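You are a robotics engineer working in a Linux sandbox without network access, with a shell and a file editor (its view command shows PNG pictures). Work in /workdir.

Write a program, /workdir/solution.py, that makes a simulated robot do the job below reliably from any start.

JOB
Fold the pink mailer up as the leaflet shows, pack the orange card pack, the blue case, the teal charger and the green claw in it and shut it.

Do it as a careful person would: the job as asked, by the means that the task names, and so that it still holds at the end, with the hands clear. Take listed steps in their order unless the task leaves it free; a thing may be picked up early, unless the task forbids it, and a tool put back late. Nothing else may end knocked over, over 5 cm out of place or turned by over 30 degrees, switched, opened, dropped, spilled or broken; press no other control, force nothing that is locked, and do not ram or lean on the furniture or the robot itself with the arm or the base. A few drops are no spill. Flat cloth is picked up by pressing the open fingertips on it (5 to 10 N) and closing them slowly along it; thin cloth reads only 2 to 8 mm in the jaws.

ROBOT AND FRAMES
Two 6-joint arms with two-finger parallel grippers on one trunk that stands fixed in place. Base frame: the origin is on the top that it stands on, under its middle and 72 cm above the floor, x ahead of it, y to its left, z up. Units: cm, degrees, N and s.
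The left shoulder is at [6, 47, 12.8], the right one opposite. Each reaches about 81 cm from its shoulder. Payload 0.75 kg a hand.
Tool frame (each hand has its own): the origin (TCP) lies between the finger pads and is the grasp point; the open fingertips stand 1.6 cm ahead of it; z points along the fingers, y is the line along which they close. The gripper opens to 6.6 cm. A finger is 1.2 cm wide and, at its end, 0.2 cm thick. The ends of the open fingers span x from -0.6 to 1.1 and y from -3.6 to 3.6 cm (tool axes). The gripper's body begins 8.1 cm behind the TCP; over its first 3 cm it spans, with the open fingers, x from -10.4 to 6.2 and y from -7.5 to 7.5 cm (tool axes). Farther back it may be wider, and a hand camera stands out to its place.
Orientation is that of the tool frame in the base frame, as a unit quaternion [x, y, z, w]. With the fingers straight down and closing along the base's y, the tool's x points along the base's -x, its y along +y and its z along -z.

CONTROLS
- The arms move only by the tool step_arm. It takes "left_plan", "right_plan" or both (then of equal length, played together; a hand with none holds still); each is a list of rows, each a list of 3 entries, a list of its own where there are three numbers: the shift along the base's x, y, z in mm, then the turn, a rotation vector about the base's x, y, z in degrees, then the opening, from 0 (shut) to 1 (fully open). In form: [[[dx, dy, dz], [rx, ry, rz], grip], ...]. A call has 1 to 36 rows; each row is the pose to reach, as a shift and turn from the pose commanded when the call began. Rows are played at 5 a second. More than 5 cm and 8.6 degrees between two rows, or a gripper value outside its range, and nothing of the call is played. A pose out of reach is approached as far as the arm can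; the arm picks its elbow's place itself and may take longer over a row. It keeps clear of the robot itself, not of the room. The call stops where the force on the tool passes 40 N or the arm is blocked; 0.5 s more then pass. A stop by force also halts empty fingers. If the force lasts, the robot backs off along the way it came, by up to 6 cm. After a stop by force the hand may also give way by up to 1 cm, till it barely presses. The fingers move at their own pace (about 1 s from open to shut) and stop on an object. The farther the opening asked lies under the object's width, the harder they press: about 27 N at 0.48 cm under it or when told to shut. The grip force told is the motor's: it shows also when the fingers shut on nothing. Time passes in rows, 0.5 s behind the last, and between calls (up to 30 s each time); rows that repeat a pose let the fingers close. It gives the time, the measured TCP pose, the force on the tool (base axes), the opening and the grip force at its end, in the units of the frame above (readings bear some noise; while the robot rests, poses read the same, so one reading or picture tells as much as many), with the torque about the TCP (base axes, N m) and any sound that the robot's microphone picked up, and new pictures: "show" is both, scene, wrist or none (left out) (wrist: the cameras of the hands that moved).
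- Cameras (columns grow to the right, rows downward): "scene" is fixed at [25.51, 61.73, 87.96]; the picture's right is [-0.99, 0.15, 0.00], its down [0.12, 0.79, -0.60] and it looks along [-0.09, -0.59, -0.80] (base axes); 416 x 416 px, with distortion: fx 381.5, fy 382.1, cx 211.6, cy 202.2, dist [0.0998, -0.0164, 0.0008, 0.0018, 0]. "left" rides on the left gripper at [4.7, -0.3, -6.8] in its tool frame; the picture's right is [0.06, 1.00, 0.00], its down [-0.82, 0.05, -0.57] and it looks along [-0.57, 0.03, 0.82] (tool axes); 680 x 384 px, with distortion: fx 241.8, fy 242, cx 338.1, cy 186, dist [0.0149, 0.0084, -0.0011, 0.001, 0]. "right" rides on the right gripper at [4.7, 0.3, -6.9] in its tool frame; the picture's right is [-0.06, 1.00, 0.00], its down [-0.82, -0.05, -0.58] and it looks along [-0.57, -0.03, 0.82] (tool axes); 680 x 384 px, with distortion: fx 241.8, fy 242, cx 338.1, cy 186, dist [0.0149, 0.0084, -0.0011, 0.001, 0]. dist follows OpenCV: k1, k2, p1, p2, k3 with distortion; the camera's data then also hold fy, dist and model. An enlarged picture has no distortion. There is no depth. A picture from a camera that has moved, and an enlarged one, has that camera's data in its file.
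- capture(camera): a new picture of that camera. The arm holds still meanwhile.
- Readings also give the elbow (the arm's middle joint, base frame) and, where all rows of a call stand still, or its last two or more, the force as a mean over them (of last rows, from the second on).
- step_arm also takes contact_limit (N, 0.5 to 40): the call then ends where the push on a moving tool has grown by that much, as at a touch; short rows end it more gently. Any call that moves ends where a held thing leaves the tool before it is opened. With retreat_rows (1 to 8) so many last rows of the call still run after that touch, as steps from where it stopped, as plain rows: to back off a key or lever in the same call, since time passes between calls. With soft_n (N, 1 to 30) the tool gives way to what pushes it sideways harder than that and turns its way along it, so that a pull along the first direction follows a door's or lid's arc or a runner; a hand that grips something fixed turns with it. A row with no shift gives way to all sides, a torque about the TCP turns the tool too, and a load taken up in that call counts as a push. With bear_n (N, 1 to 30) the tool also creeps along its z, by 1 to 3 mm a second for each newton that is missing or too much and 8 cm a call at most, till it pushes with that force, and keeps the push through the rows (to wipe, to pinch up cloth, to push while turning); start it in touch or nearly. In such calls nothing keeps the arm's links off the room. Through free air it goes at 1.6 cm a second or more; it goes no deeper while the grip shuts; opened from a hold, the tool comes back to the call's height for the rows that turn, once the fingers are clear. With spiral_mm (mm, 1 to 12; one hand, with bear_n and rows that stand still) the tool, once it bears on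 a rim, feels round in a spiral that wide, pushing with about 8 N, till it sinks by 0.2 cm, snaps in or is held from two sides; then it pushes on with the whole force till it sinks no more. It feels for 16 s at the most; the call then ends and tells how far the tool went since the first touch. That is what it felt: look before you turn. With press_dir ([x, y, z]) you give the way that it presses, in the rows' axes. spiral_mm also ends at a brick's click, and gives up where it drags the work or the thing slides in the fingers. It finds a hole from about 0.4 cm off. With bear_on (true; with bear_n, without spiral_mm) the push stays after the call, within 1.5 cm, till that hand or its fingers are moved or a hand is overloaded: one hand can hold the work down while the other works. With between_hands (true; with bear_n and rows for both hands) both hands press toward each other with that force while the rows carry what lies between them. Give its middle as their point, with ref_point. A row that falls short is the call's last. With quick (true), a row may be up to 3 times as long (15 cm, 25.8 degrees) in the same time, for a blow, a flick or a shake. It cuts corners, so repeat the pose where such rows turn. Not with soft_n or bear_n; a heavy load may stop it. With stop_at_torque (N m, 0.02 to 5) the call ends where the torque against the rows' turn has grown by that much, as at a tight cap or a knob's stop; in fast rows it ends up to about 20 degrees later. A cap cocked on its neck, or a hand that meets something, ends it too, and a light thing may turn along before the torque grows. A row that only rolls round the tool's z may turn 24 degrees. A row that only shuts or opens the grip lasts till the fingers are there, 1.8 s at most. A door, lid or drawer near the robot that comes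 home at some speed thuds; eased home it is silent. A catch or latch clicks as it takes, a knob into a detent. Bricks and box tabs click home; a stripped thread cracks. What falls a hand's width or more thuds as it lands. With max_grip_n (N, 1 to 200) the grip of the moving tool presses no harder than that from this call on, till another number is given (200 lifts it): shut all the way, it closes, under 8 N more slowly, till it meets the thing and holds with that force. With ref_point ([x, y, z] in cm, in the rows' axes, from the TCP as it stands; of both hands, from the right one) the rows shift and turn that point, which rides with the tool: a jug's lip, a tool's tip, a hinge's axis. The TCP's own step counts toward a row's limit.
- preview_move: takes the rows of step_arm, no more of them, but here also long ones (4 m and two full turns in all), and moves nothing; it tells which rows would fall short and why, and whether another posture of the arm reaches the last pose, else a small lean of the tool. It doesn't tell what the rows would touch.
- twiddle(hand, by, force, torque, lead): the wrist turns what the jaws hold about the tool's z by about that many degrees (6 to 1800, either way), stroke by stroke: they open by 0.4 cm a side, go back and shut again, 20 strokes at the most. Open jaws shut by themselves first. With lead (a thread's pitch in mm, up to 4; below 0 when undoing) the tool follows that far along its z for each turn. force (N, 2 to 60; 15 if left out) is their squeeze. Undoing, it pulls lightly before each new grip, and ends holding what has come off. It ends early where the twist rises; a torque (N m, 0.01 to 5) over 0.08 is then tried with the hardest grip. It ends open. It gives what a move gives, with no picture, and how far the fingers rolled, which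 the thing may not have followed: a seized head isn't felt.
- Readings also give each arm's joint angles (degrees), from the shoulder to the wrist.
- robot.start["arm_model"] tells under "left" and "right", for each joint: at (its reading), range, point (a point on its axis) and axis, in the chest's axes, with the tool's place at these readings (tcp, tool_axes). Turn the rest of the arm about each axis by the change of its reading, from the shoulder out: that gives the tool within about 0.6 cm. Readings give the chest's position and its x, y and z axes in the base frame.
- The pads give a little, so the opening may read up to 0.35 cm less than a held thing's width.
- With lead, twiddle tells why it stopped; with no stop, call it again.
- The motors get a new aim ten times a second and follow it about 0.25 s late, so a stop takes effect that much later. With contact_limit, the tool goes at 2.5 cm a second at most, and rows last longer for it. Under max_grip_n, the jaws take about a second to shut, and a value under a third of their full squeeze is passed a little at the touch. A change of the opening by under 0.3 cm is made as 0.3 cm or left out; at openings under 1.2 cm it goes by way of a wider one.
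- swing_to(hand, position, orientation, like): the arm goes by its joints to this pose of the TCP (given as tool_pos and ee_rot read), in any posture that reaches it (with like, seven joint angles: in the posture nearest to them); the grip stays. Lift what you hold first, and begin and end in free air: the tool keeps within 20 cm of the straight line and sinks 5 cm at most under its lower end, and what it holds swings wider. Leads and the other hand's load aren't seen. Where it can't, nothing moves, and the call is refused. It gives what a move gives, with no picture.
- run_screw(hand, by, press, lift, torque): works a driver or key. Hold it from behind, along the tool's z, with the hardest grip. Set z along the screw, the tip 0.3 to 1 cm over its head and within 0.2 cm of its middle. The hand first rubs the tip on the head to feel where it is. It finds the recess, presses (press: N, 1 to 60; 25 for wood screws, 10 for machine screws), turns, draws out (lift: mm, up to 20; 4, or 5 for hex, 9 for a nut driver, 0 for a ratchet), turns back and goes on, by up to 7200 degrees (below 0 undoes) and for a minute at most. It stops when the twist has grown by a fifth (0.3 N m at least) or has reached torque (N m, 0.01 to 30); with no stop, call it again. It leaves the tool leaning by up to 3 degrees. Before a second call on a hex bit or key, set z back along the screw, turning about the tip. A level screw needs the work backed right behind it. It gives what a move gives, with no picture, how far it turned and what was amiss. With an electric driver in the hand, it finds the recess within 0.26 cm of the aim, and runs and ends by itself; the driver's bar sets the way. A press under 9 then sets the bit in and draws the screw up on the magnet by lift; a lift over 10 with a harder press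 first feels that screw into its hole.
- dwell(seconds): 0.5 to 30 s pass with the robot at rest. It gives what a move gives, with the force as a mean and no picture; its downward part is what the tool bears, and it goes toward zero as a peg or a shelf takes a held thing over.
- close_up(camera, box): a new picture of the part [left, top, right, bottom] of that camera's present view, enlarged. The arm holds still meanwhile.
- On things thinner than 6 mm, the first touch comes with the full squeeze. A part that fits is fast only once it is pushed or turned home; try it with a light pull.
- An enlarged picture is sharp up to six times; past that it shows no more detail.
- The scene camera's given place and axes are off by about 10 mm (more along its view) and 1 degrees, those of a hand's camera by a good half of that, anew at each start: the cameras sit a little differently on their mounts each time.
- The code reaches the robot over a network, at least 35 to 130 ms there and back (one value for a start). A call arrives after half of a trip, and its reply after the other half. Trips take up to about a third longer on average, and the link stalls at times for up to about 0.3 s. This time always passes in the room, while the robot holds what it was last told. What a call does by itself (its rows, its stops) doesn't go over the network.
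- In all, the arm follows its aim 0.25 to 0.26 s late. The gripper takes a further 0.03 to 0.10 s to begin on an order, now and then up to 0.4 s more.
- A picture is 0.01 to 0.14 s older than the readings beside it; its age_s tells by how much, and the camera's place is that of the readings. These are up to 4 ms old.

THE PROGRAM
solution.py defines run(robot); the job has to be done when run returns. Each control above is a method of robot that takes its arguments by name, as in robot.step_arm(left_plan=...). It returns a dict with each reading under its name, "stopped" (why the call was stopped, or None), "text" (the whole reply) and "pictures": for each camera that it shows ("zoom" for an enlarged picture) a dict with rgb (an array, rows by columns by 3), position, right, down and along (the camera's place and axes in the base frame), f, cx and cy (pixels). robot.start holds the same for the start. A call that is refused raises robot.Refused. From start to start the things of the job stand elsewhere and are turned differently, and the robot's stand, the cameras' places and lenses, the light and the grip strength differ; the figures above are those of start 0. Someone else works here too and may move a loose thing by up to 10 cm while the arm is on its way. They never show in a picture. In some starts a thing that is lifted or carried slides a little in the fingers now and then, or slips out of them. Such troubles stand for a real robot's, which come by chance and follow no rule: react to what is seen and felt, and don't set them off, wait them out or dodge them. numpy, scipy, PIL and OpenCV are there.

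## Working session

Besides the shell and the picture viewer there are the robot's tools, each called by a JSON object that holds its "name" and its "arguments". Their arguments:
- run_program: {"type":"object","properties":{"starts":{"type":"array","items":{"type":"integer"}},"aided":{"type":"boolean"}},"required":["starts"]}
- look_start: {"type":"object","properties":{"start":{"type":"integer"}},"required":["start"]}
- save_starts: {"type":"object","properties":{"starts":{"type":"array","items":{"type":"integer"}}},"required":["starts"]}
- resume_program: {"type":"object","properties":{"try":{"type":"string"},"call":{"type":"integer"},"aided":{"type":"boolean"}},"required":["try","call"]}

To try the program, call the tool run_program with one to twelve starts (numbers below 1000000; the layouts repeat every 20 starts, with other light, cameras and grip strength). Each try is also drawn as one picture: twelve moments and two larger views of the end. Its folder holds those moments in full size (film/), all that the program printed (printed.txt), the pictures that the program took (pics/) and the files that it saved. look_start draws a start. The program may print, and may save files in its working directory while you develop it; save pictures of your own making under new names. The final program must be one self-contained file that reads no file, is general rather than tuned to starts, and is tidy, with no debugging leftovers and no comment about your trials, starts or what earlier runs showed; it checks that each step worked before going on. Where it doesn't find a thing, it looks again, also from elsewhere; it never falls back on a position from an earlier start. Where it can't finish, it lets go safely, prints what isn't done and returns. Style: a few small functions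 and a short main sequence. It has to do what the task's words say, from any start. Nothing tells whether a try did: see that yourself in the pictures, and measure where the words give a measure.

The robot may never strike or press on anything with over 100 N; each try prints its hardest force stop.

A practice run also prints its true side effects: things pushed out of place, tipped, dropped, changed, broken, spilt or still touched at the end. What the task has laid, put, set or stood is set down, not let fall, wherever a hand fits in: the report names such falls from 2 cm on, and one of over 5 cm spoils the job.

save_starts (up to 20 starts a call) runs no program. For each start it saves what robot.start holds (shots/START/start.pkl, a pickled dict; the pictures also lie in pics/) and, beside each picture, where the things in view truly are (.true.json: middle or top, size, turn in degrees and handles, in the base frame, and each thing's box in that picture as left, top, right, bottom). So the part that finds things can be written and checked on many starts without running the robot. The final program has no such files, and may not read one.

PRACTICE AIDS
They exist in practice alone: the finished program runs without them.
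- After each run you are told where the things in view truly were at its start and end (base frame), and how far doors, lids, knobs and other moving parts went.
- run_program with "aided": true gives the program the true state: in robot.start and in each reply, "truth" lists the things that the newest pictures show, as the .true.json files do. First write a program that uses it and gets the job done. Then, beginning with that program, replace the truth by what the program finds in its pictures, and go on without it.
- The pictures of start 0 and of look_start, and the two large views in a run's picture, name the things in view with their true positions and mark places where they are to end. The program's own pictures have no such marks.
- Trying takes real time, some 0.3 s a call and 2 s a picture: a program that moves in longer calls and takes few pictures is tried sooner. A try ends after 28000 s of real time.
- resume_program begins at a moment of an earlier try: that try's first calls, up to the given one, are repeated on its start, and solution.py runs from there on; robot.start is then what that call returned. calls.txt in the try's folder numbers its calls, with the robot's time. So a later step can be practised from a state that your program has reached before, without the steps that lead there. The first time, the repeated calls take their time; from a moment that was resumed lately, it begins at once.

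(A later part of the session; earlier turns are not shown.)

View /workdir/v/a.png

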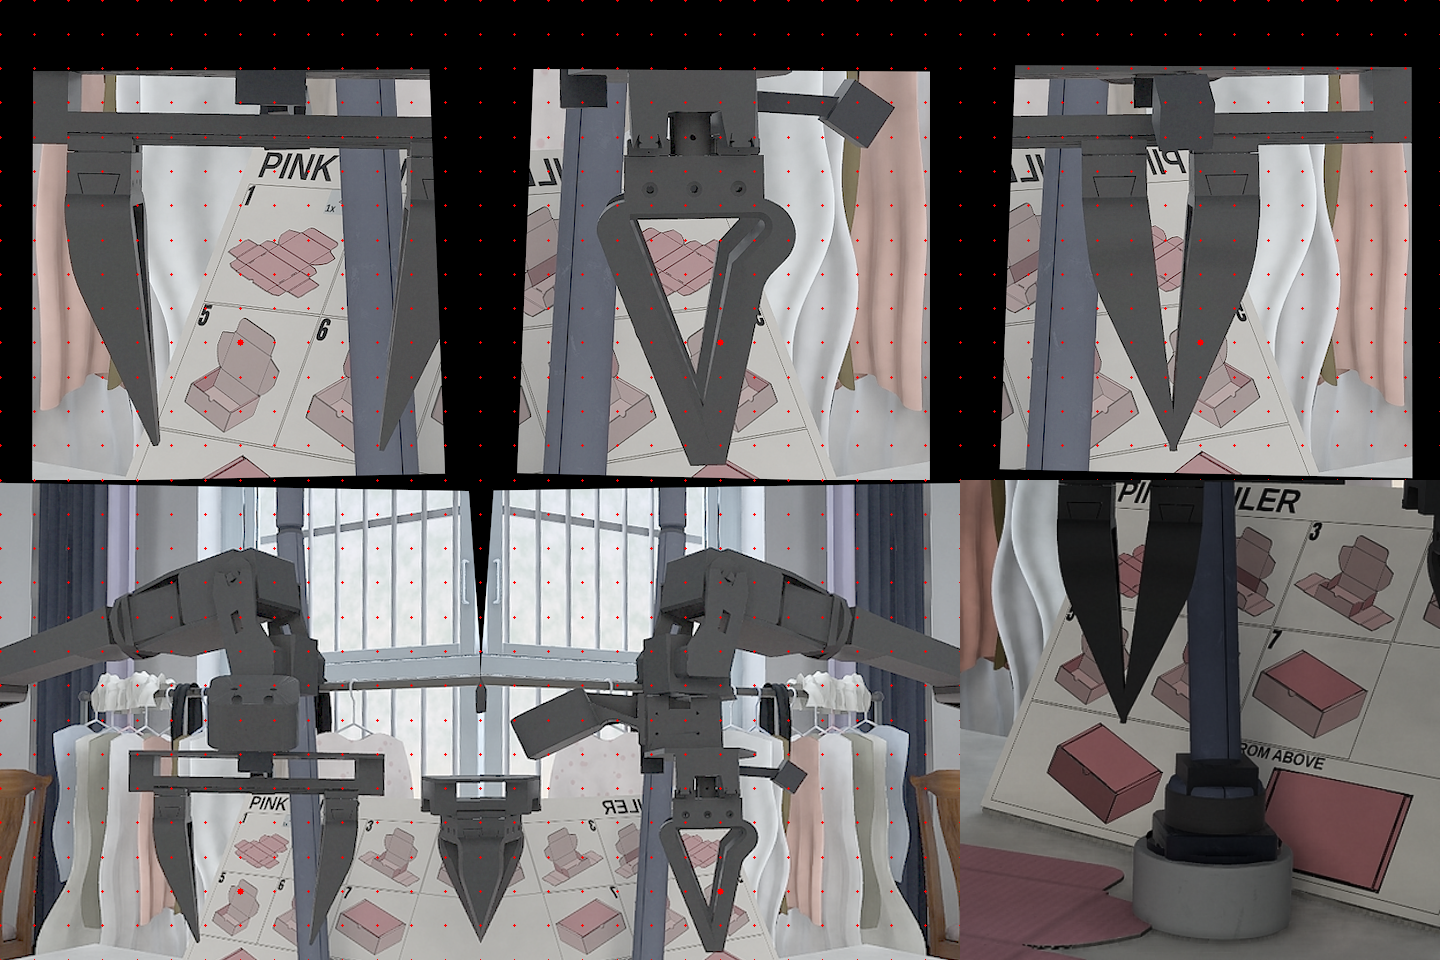

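```bash
cd /workdir && ls && cat ctl.py
```

```text
ctl.py
e1.py
e2.py
fr.py
kin.py
kin0.py
lib0.py
mont.py
pics
rect.py
runs
shots
show.py
solution.py
start0
v
import numpy as np, pickle, time
from scipy.spatial.transform import Rotation as Rot
LOG=[]
HANDS=('left','right')
SH={'left':np.array([6,47,12.8]),'right':np.array([6,-47,12.8])}
SG={'left':-1,'right':1}
L1,A1,L2,L3=30.59,np.radians(11.22),30.0,19.98
LO=np.radians([-175,-104,2,-175,-105,-175]);HI=np.radians([175,70,178,175,126,175])
SAG=np.radians([0,.16,.11,.55,.35,0]);H0=np.radians([.18,.55,.48,.25,.28,.22]);H1=np.radians([0,.07,0,0,0,0])
KP=np.array([160,265,227,60,60,30.])
TIP=np.array([0,0,1.6])
def unit(v):
    v=np.asarray(v,float); return v/np.linalg.norm(v)
def frame(z,x):
    z=unit(z); x=np.asarray(x,float); x=unit(x-z*(x@z)); return Rot.from_matrix(np.stack([x,np.cross(z,x),z],1))
def chain(h,q):
    """TCP, orientation, Jacobian (m), gravity torque; q in rad, unmirrored"""
    R=np.eye(3);p=SH[h].copy();pts=[];axes=[]
    for a,k,l in zip(q,(2,1,1,2,1,2),([0,0,0],[L1*np.sin(A1),0,L1*np.cos(A1)],[0,0,L2],[0,0,0],[0,0,L3],[0,0,0])):
        pts.append(p);axes.append(R[:,k]);c,s=np.cos(a),np.sin(a)
        R=R@(np.array([[c,-s,0],[s,c,0],[0,0,1]]) if k==2 else np.array([[c,0,s],[0,1,0],[-s,0,c]]));p=p+R@l
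    pts=np.array(pts);axes=np.array(axes)
    J=np.hstack([np.cross(axes,p-pts)/100,axes]).T
    g=sum(-.0981*m*np.cross(axes,c-pts)[:,2]*(np.arange(6)<n) for m,c,n in((.9,pts[2],2),(.6,pts[4],4),(.9,(pts[4]+p)/2,6)))
    return p,Rot.from_matrix(R),J,g
def ik(h,p,R):
    w=p-R.apply([0,0,L3])-SH[h];r=np.hypot(w[0],w[1]);d=np.linalg.norm(w)
    e=np.arccos(min(1,(d*d-L1*L1-L2*L2)/(2*L1*L2)))
    u=np.arctan2(r,w[2])-np.arctan2(L2*np.sin(e),L1+L2*np.cos(e))
    y=np.arctan2(w[1],w[0])
    return np.r_[y,u-A1,e+A1,(Rot.from_euler('ZY',[y,u+e]).inv()*R).as_euler('ZYZ')]
class Bot:
    def __init__(s,robot):
        s.r=robot; s.last=robot.start
        if 'left_tool_pos' not in s.last: s.last=robot.dwell(seconds=0.5)
        s.cmd={};s.aim={};s.dir={h:np.zeros(6) for h in HANDS};s.q={}
        for h in HANDS: s.sync(h,min(1,s.last[h+'_finger_gap']/6.59))
        s.truth={t['name']:t for t in robot.start.get('truth',[])}
    def sync(s,h,g):
        p,R=np.array(s.last[h+'_tool_pos']),Rot.from_quat(s.last[h+'_ee_rot'])
        s.cmd[h]=[p,R,g];s.aim[h]=(p+R.apply(TIP),R,g,np.zeros(3));s.q[h]=ik(h,p,R)
    def note(s,r,tag=''):
        if 'left_tool_pos' in r: s.last=r
        for t in r.get('truth',[]): s.truth[t['name']]=t
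        LOG.append(dict({k:v for k,v in r.items() if k!='pictures'},tag=tag,cmd={h:(c[0]-c[1].apply(TIP),c[1].as_quat(),c[2]) for h,c in s.aim.items()},raw={h:(c[0],c[1].as_quat(),c[2]) for h,c in s.cmd.items()}))
        return r
    def tip(s,h):
        return np.array(s.last[h+'_tool_pos'])+Rot.from_quat(s.last[h+'_ee_rot']).apply(TIP)
    def swing(s,h,tip,R):
        p=tip-R.apply(TIP);q=ik(h,p,R)
        r=s.r.swing_to(hand=h,position=p.tolist(),orientation=R.as_quat().tolist(),like=np.insert(np.degrees(q)*[SG[h],1,1,SG[h],1,SG[h]],2,0).tolist())
        g=s.cmd[h][2];s.cmd[h]=[p,R,g];s.aim[h]=(np.array(tip),R,g,np.zeros(3));s.q[h]=q;s.dir[h]*=0
        s.note(r,'swing')
    def go(s,left=None,right=None,v=3.0,w=6.0,tag='',**kw):
        """waypoints: (tip position, rotation, grip[, force])"""
        plans={h:([p] if isinstance(p,tuple) else p) for h,p in(('left',left),('right',right)) if p is not None}
        cur={h:s.aim[h] for h in plans}
        rows={h:[] for h in plans};aims={h:[] for h in plans}
        for i in range(max(len(p) for p in plans.values())):
            nxt={};k=1
            for h,p in plans.items():
                q=p[min(i,len(p)-1)]
                q=nxt[h]=(np.array(q[0],float),q[1],q[2],np.array(q[3] if len(q)>3 else [0,0,0],float))
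                k=max(k,int(np.ceil(np.linalg.norm(q[0]-cur[h][0])/v)),int(np.ceil(np.degrees((q[1]*cur[h][1].inv()).magnitude())/w)))
            for h in plans:
                a,b=cur[h],nxt[h];rv=(b[1]*a[1].inv()).as_rotvec()
                for j in range(1,k+1):
                    R=Rot.from_rotvec(rv*j/k)*a[1];tip=a[0]+(b[0]-a[0])*j/k;F=a[3]+(b[3]-a[3])*j/k
                    q=ik(h,tip-R.apply(TIP),R);_,_,J,g=chain(h,q)
                    if np.any(q<LO) or np.any(q>HI) or q[2]<A1+.05: print('LIMIT',tag,h,np.degrees(q).round())
                    s.dir[h]=np.clip(s.dir[h]+(q-s.q[h])/np.radians(.12),-1,1);s.q[h]=q
                    pc,Rc,_,_=chain(h,q-SAG*g+s.dir[h]*(H0+H1*abs(g))+J[:3].T@F/KP)
                    rows[h].append([pc,Rc,b[2]]);aims[h].append((tip,R,b[2],F))
            cur=nxt
        i=0;prev={h:s.cmd[h] for h in plans}
        while i<len(rows[h]):
            if any(np.linalg.norm(rows[k][i][0]-prev[k][0])>4.9 or (rows[k][i][1]*prev[k][1].inv()).magnitude()>np.radians(8.5) for k in plans):
                for k in plans:
                    a,b=prev[k],rows[k][i];rows[k].insert(i,[(a[0]+b[0])/2,Rot.from_rotvec((b[1]*a[1].inv()).as_rotvec()/2)*a[1],b[2]]);aims[k].insert(i,aims[k][i])
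            else: prev={k:rows[k][i] for k in plans};i+=1
        for i in range(0,len(rows[h]),36):
            args={h+'_plan':[[((p-s.cmd[h][0])*10).tolist(),(R*s.cmd[h][1].inv()).as_rotvec(degrees=True).tolist(),float(g)] for p,R,g in rr[i:i+36]] for h,rr in rows.items()}
            r=s.last=s.r.step_arm(**args,**kw)
            for h,rr in rows.items():
                s.cmd[h]=list(rr[i:i+36][-1]);s.aim[h]=aims[h][i:i+36][-1]
                if r['stopped']: s.sync(h,s.cmd[h][2])
            s.note(r,tag)
            if r['stopped']: break
        return r
    def look(s,c='scene',tag=''):
        return s.note(s.r.capture(camera=c),tag)
    def zoom(s,P,size,tag=''):
        if not hasattr(s,'cam'): s.cam=s.r.start.get('pictures',{}).get('scene') or s.look()['pictures']['scene']
        p=s.cam;d=np.array(P)-p['position'];z=d@p['along'];u=d@p['right']/z*p['f']+p['cx'];v=d@p['down']/z*p['f']+p['cy'];h=size/2/z*p['f']
        u=np.clip(u,h,416-h);v=np.clip(v,h,416-h)
        return s.note(s.r.close_up(camera='scene',box=[int(u-h),int(v-h),int(u-h)+int(2*h),int(v-h)+int(2*h)]),tag)
    def boxframe(s):
        m=s.truth['pink mailer']
        R=Rot.from_euler('z',np.radians(m['yaw']));c=np.array(m['centre'][:2]+[0])
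        return (lambda x,y,z:c+R.apply([x,y,z])),(lambda x,y,z:R.apply([x,y,z]))
def run(robot):
    b=Bot(robot)
    try: main(b)
    finally: pickle.dump(LOG,open('log.pkl','wb'))
```

```bash
cd /workdir && cat e1.py; cat show.py; ls runs; ls shots/10 shots/10/pics; cat shots/10/pics/*scene.true.json
```

```text
def main(b):
    out=[]
    c=b.r.start['pictures']['scene']['position']
    p=np.array([40,-12,20.]);d=unit((c-p)*[1,1,0])
    for x,g in((-d,1),(np.cross(d,[0,0,1]),1),(d,0)):
        R=frame([0,0,-1],x)
        b.swing('right',p,R);b.go(right=[(p+[0,0,.5],R,g)]*5)
        for z,s in((4,12),(12,30)):
            out.append((b.last,b.zoom(p+[0,0,z],s)['pictures']['zoom']))
    b.zoom([0,0,10],30)
    pickle.dump(out,open('out.pkl','wb'))
    R=frame([0,0,-1],[0,-1,0]);b.swing('right',np.array([15,-20,10]),R)
    for t in ([0,-12,10],[0,-5,10],[12,0,10],[8,0,10],[4,0,10],[6,-30,3]):
        r=b.r.preview_move(right_plan=[[((np.array(t)-[15,-20,10])*10).tolist(),[0,0,0],0]])
        print(t,r['text'][:200])
import sys,glob,pickle,numpy as np
from scipy.spatial.transform import Rotation as Rot
np.set_printoptions(precision=1,suppress=True,linewidth=250)
def last(): return sorted(glob.glob('runs/*'),key=lambda s:int(s[5:].split('_')[0]))[-1]
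def f(v): return ' '.join('%.1f'%x for x in v)
def short(n): return ''.join(w[0] for w in n.split()[2:])
if __name__=='__main__':
    d=last() if sys.argv[1]=='-' else glob.glob('runs/'+sys.argv[1].replace('.','_start')+('' if '.' in sys.argv[1] else '_*'))[0]
    what=sys.argv[2]
    for i,r in enumerate(pickle.load(open(d+'/log.pkl','rb'))):
        o=''
        if 'left_tool_pos' in r:
            for h in('left','right'):
                if h[0] in what:
                    R=Rot.from_quat(r[h+'_ee_rot']);c=r['cmd'][h];Rc=Rot.from_quat(c[1])
                    tip=r[h+'_tool_pos']+R.apply([0,0,1.6])
                    o+=f"|{h[0]} {f(tip)} e {f(tip-c[0]-Rc.apply([0,0,1.6]))} a{np.degrees((R*Rc.inv()).magnitude()):.1f} F {' '.join('%.0f'%x for x in r[h+'_wrist_force'])} g{r[h+'_finger_gap']:.2f}"
        if 't' in what and 'truth' in r and (o or 'a' in what):
            o+=' '+' '.join(sorted(f"{short(t['name'])}{t['now']:.0f}" for t in r['truth'] if 'now' in t and abs(t['now'])>.6))
            o+=''.join(f" M{t['centre']}{t['yaw']:.0f},{t['tilt']}" for t in r['truth'] if t['name']=='pink mailer')
        if o: print(i+1,r['tag'],(r['stopped'] or '')[:70],o)
002_start1
003_start8
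004_start8
005_start10
006_start10
007_start10
007_start15
007_start2
008_start10
009_start10
010_start10
010_start35
011_start10
012_start10
013_start10
014_start10
015_start19
shots/10:
pics
start.pkl

shots/10/pics:
000_left.json
000_left.png
000_left.true.json
000_right.json
000_right.png
000_right.true.json
000_scene.json
000_scene.png
000_scene.true.json
{"time_s": 0.0, "things": [{"name": "pink mailer", "centre": [20.0, -2.3, 0.2], "size": [21.6, 13.3, 0.3], "yaw": 107.0, "tilt": 0, "foot_top_z": [0.0, 0.3], "box": [129, 197, 230, 262]}, {"name": "orange card pack", "centre": [7.5, 32.5, 1.6], "size": [8.5, 5.2, 2.0], "yaw": 94.0, "tilt": 0, "foot_top_z": [0.6, 2.6], "box": [316, 232, 361, 268]}, {"name": "pink mailer inside", "top": [19.6, -2.4, 0.3], "size": [17.2, 10.6], "yaw": 107.0}, {"name": "blue case", "centre": [16.1, 32.9, 1.6], "size": [10.5, 3.9, 2.0], "yaw": 84.0, "tilt": 0, "foot_top_z": [0.6, 2.6], "box": [301, 261, 351, 300]}, {"name": "teal charger", "centre": [30.9, 32.7, 1.7], "size": [3.4, 5.6, 2.2], "yaw": 170.0, "tilt": 0, "foot_top_z": [0.6, 2.8], "box": [283, 326, 314, 355]}, {"name": "green claw", "centre": [23.5, 32.0, 2.4], "size": [8.0, 3.7, 3.5], "yaw": 98.0, "tilt": 0, "foot_top_z": [0.6, 4.1], "box": [289, 291, 329, 320]}, {"name": "small work board", "centre": [19.0, 32.5, 0.3], "size": [16.0, 32.0, 0.6], "yaw": 90.0, "tilt": 0, "foot_top_z": [0.0, 0.6], "box": [251, 223, 364, 381]}, {"name": "pink mailer left inner wall", "centre": [26.0, -22.3, 0.2], "handles": [[26.7, -24.6, 0.2]], "moves": "turns", "axis": [-0.96, -0.29, 0.0], "pivot": [25.1, -19.4, 0.2], "now": 0.0, "shut_open": [90.0, 0.0], "box": [78, 189, 121, 235]}, {"name": "pink mailer left wall top", "centre": [25.0, -19.0, 0.2], "moves": "turns", "axis": [-0.96, -0.29,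 0.0], "pivot": [24.9, -18.7, 0.2], "now": 0.0, "shut_open": [90.0, 0.0], "box": [102, 192, 123, 236]}, {"name": "pink mailer right inner wall", "centre": [13.9, 17.7, 0.2], "handles": [[13.2, 19.9, 0.2]], "moves": "turns", "axis": [0.96, 0.29, 0.0], "pivot": [14.8, 14.7, 0.2], "now": 0.0, "shut_open": [90.0, 0.0], "box": [248, 220, 283, 271]}, {"name": "pink mailer left outer wall", "centre": [24.0, -15.7, 0.2], "moves": "turns", "axis": [-0.96, -0.29, 0.0], "pivot": [23.1, -12.7, 0.2], "now": 0.0, "shut_open": [90.0, 0.0], "box": [103, 192, 147, 242]}, {"name": "pink mailer right front ear", "centre": [25.3, 13.4, 0.2], "handles": [[24.2, 15.6, 0.2]], "moves": "turns", "axis": [0.96, 0.29, 0.0], "pivot": [26.4, 10.6, 0.2], "now": -0.0, "shut_open": [90.0, 0.0], "box": [211, 261, 243, 288]}, {"name": "pink mailer left front ear", "centre": [33.1, -12.4, 0.2], "handles": [[33.4, -14.9, 0.2]], "moves": "turns", "axis": [-0.96, -0.29, 0.0], "pivot": [32.4, -9.5, 0.2], "now": -0.0, "shut_open": [90.0, 0.0], "box": [98, 238, 130, 265]}, {"name": "pink mailer right wall top", "centre": [14.9, 14.4, 0.2], "moves": "turns", "axis": [0.96, 0.29, 0.0], "pivot": [15.0, 14.1, 0.2], "now": 0.0, "shut_open": [90.0, 0.0], "box": [246, 219, 258, 266]}, {"name": "pink mailer left back ear", "centre": [14.6, -18.0, 0.2], "handles": [[15.7, -20.2, 0.2]], "moves": "turns", "axis": [-0.96, -0.29, 0.0], "pivot": [13.5, -15.2, 0.2], "now": 0.0, "shut_open": [90.0, 0.0], "box": [126, 177, 156, 197]}, {"name": "pink mailer right outer wall", "centre": [15.9, 11.1, 0.2], "moves": "turns", "axis": [0.96, 0.29, 0.0], "pivot": [16.8, 8.1, 0.2], "now": 0.0, "shut_open": [90.0, 0.0], "box": [218, 214, 256, 267]}]}
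```

View /workdir/start0/pics/000_scene.png

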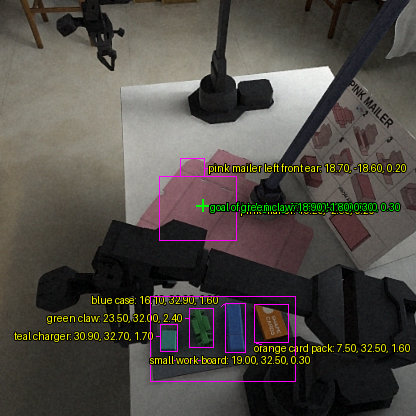

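```bash
cd /workdir && ls v pics runs/014_start10 runs/014_start10/pics; cat e2.py; python3 show.py 014 lrt | head -80
```

```text
pics:

runs/014_start10:
calls.txt
film
film.png
log.pkl
pics
printed.txt
solution.py

runs/014_start10/pics:
000_left.json
000_left.png
000_right.json
000_right.png
000_scene.json
000_scene.png
014_zoom.json
014_zoom.png
021_zoom.json
021_zoom.png
033_zoom.json
033_zoom.png

v:
a.png
all.png
b.png
rect.png
rect0.png
def main(b):
    rng=np.random.default_rng(int(abs(b.r.start['pictures']['scene']['position'][0])*100))
    def ok(h,p,R):
        q=ik(h,p-R.apply(TIP),R)
        return q is not None and np.all(q>LO+12) and np.all(q<HI-10) and 25<q[2]<150 and q[4]>15
    for k in range(7):
        T={}
        for h in SG:
            while 1:
                s=-SG[h]
                p=np.array([rng.uniform(14,34),s*rng.uniform(-2,12) if (k%2)==(s>0) else s*rng.uniform(24,28),rng.uniform(7,14)])
                R=frame([rng.uniform(-.6,.4),-s*rng.uniform(0,1.0),-1],[rng.uniform(-1.5,.3),s*rng.uniform(0,1),0])
                if ok(h,p,R): break
            T[h]=(p,R)
        b.go(**{h:(T[h][0],T[h][1],1) for h in T},v=4.5,tag='big')
        for j in range(4):
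            U={}
            for h in SG:
                while 1:
                    p=T[h][0]+rng.uniform(-2,2,3)*[1,1,.8];R=Rot.from_rotvec(rng.uniform(-6,6,3),degrees=True)*T[h][1]
                    if ok(h,p,R): break
                U[h]=(p,R,1)
            b.go(**U,v=1.2,w=4,tag='small')
            if j>=2: b.look('left' if k%2 else 'right')
1 swing  |l 17.5 6.4 7.9 e 0.1 0.1 -0.1 a0.4 F 1 -2 6 g6.61|r 39.6 -47.1 18.9 e 0.0 0.0 -0.0 a0.1 F 2 0 1 g6.61  M[20.0, -2.3, 0.2]107,0
2 swing  |l 17.4 6.4 7.8 e 0.1 0.1 -0.2 a0.5 F 2 2 4 g6.61|r 26.9 -25.0 9.7 e 0.0 -0.2 -0.7 a1.8 F 12 2 -2 g6.61  M[20.0, -2.3, 0.2]107,0
3 low  |l 17.3 6.4 0.9 e -0.1 0.1 0.2 a0.3 F -2 -10 20 g0.00|r 26.8 -25.0 1.9 e -0.1 -0.2 -0.2 a0.5 F 3 -2 12 g6.55  M[20.0, -2.3, 0.2]107,0
4 push  |l 17.3 6.4 0.9 e -0.1 0.1 0.2 a0.4 F -5 -2 27 g0.00|r 26.7 -22.9 1.9 e 0.6 -0.9 -0.0 a1.7 F -7 -31 21 g6.61  M[20.1, -2.3, 0.2]107,0
5 arc20  |l 17.3 6.4 0.9 e -0.1 0.1 0.2 a0.3 F -4 -2 27 g0.00|r 26.7 -22.6 3.5 e 0.8 -1.0 -0.3 a1.6 F 3 -18 -6 g6.61 liw8 lwt7 M[20.1, -2.3, 0.2]107,0
6 arc40  |l 17.2 6.5 0.9 e -0.1 0.2 0.2 a0.3 F -4 -4 27 g0.00|r 26.5 -21.5 5.7 e 0.9 -0.8 0.2 a1.7 F 1 -19 3 g6.61 liw25 lwt12 M[20.1, -2.2, 0.2]107,0
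7 arc60  |l 17.2 6.5 0.9 e -0.1 0.2 0.2 a0.3 F -4 -3 24 g0.00|r 25.9 -19.5 7.5 e 0.7 -0.2 0.7 a1.3 F 0 -11 7 g6.55 liw59 lwt5 M[20.1, -2.2, 0.2]107,0
8 arc80  |l 17.2 6.5 0.9 e -0.1 0.2 0.2 a0.3 F -3 -4 23 g0.00|r 25.3 -17.5 8.1 e 0.6 0.1 0.8 a1.7 F 2 -4 1 g6.55 liw80 lwt6 M[20.1, -2.2, 0.2]107,0
9 release  |l 17.2 6.5 0.9 e -0.1 0.2 0.2 a0.3 F -3 -5 22 g0.00|r 26.9 -25.0 3.4 e -0.0 -0.1 0.0 a0.2 F 3 0 5 g6.61 liw38 M[20.1, -2.2, 0.2]107,0
10 in stopped in row 7 (right hand): the force on the tool passed its limit  |l 17.2 6.5 0.9 e -0.1 0.2 0.2 a0.3 F 1 0 4 g0.00|r 26.2 -22.5 1.9 e -0.0 -0.0 0.0 a0.0 F -1 1 -1 g6.58 liw38 M[20.1, -2.2, 0.2]107,0
12 to-16  |l 17.2 6.5 1.0 e -0.1 0.1 0.3 a0.6 F -1 0 3 g0.00|r 24.7 -15.5 5.6 e 0.8 -0.2 0.1 a1.6 F 2 -8 -7 g6.61 liw100 low21 lwt14 M[20.1, -2.2, 0.2]107,0
13 release  |l 17.2 6.5 1.0 e -0.1 0.1 0.3 a0.6 F -1 -2 1 g0.00|r 27.0 -24.7 3.4 e 0.1 0.2 0.4 a1.2 F 2 3 4 g6.61 liw48 low6 lwt1 M[20.0, -1.9, 0.2]107,0
14 to-14  |l 17.2 6.5 1.0 e -0.1 0.1 0.3 a0.6 F -0 -1 1 g0.00|r 24.1 -13.5 5.8 e 0.7 -0.1 0.4 a1.5 F -4 -11 -0 g6.61 liw90 low22 lwt10 M[19.3, 0.1, 0.2]109,0
15 release  |l 17.2 6.5 1.0 e -0.1 0.1 0.3 a0.6 F -1 -1 1 g0.00|r 27.0 -24.6 3.4 e 0.1 0.3 0.4 a0.9 F -2 1 4 g6.61 liw48 low6 lwt1 M[19.3, 0.1, 0.2]109,0
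16 to-12  |l 17.2 6.5 1.0 e -0.1 0.2 0.3 a0.6 F -2 -1 2 g0.00|r 23.4 -11.7 5.7 e 0.6 -0.2 0.3 a1.7 F -6 -13 3 g6.61 liw89 low21 lwt9 M[18.6, 1.9, 0.2]110,0
18 release  |l 17.2 6.5 1.0 e -0.1 0.2 0.3 a0.6 F 0 0 1 g0.00|r 27.2 -24.7 3.3 e 0.3 0.2 0.3 a1.1 F 2 2 5 g6.61 liw48 low7 lwt1 M[18.6, 2.0, 0.2]110,0
19 to-10  |l 17.2 6.5 1.0 e -0.1 0.2 0.3 a0.6 F -0 -0 0 g0.00|r 22.9 -9.7 5.9 e 0.6 -0.1 0.5 a1.3 F -6 -11 3 g6.61 liw121 low14 lwt10 M[18.6, 2.1, 0.2]110,0
20 release  |l 17.2 6.5 1.0 e -0.1 0.2 0.3 a0.6 F -0 0 1 g0.00|r 27.2 -24.5 3.3 e 0.3 0.4 0.3 a0.9 F 2 1 5 g6.61 liw59 low4 lwt1 M[18.6, 2.1, 0.2]110,0
21 to-8  |l 17.2 6.5 1.0 e -0.1 0.2 0.3 a0.6 F -1 -1 -0 g0.00|r 22.1 -7.5 5.8 e 0.5 0.1 0.4 a1.3 F -6 -9 2 g6.61 liw137 low11 lwt9 M[18.6, 2.2, 0.2]110,0
22 release  |l 17.2 6.5 1.0 e -0.1 0.2 0.3 a0.6 F -1 0 1 g0.00|r 27.2 -24.7 3.5 e 0.3 0.2 0.5 a1.1 F 0 1 5 g6.61 liw69 low4 lwt1 M[18.6, 2.2, 0.2]110,0
23 to-6  |l 17.2 6.5 1.0 e -0.1 0.2 0.3 a0.6 F 0 0 -0 g0.00|r 21.3 -5.7 5.6 e 0.3 0.0 0.2 a1.3 F -5 -10 3 g6.58 liw137 low7 lwt7 M[18.6, 2.2, 0.2]110,0
24 release  |l 17.2 6.4 1.0 e -0.1 0.1 0.3 a0.7 F -0 1 1 g0.00|r 27.1 -24.6 3.5 e 0.2 0.2 0.5 a1.2 F 2 4 6 g6.58 liw155 lwt8 M[26.1, -16.6, 0.2]103,0
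25 dwell  |l 17.2 6.5 1.0 e -0.1 0.2 0.3 a0.6 F 0 -0 0 g0.00|r 27.0 -24.7 3.4 e 0.1 0.1 0.4 a0.9 F 2 2 5 g6.58 liw155 low1 lwt9 M[26.1, -16.7, 0.2]103,0
```

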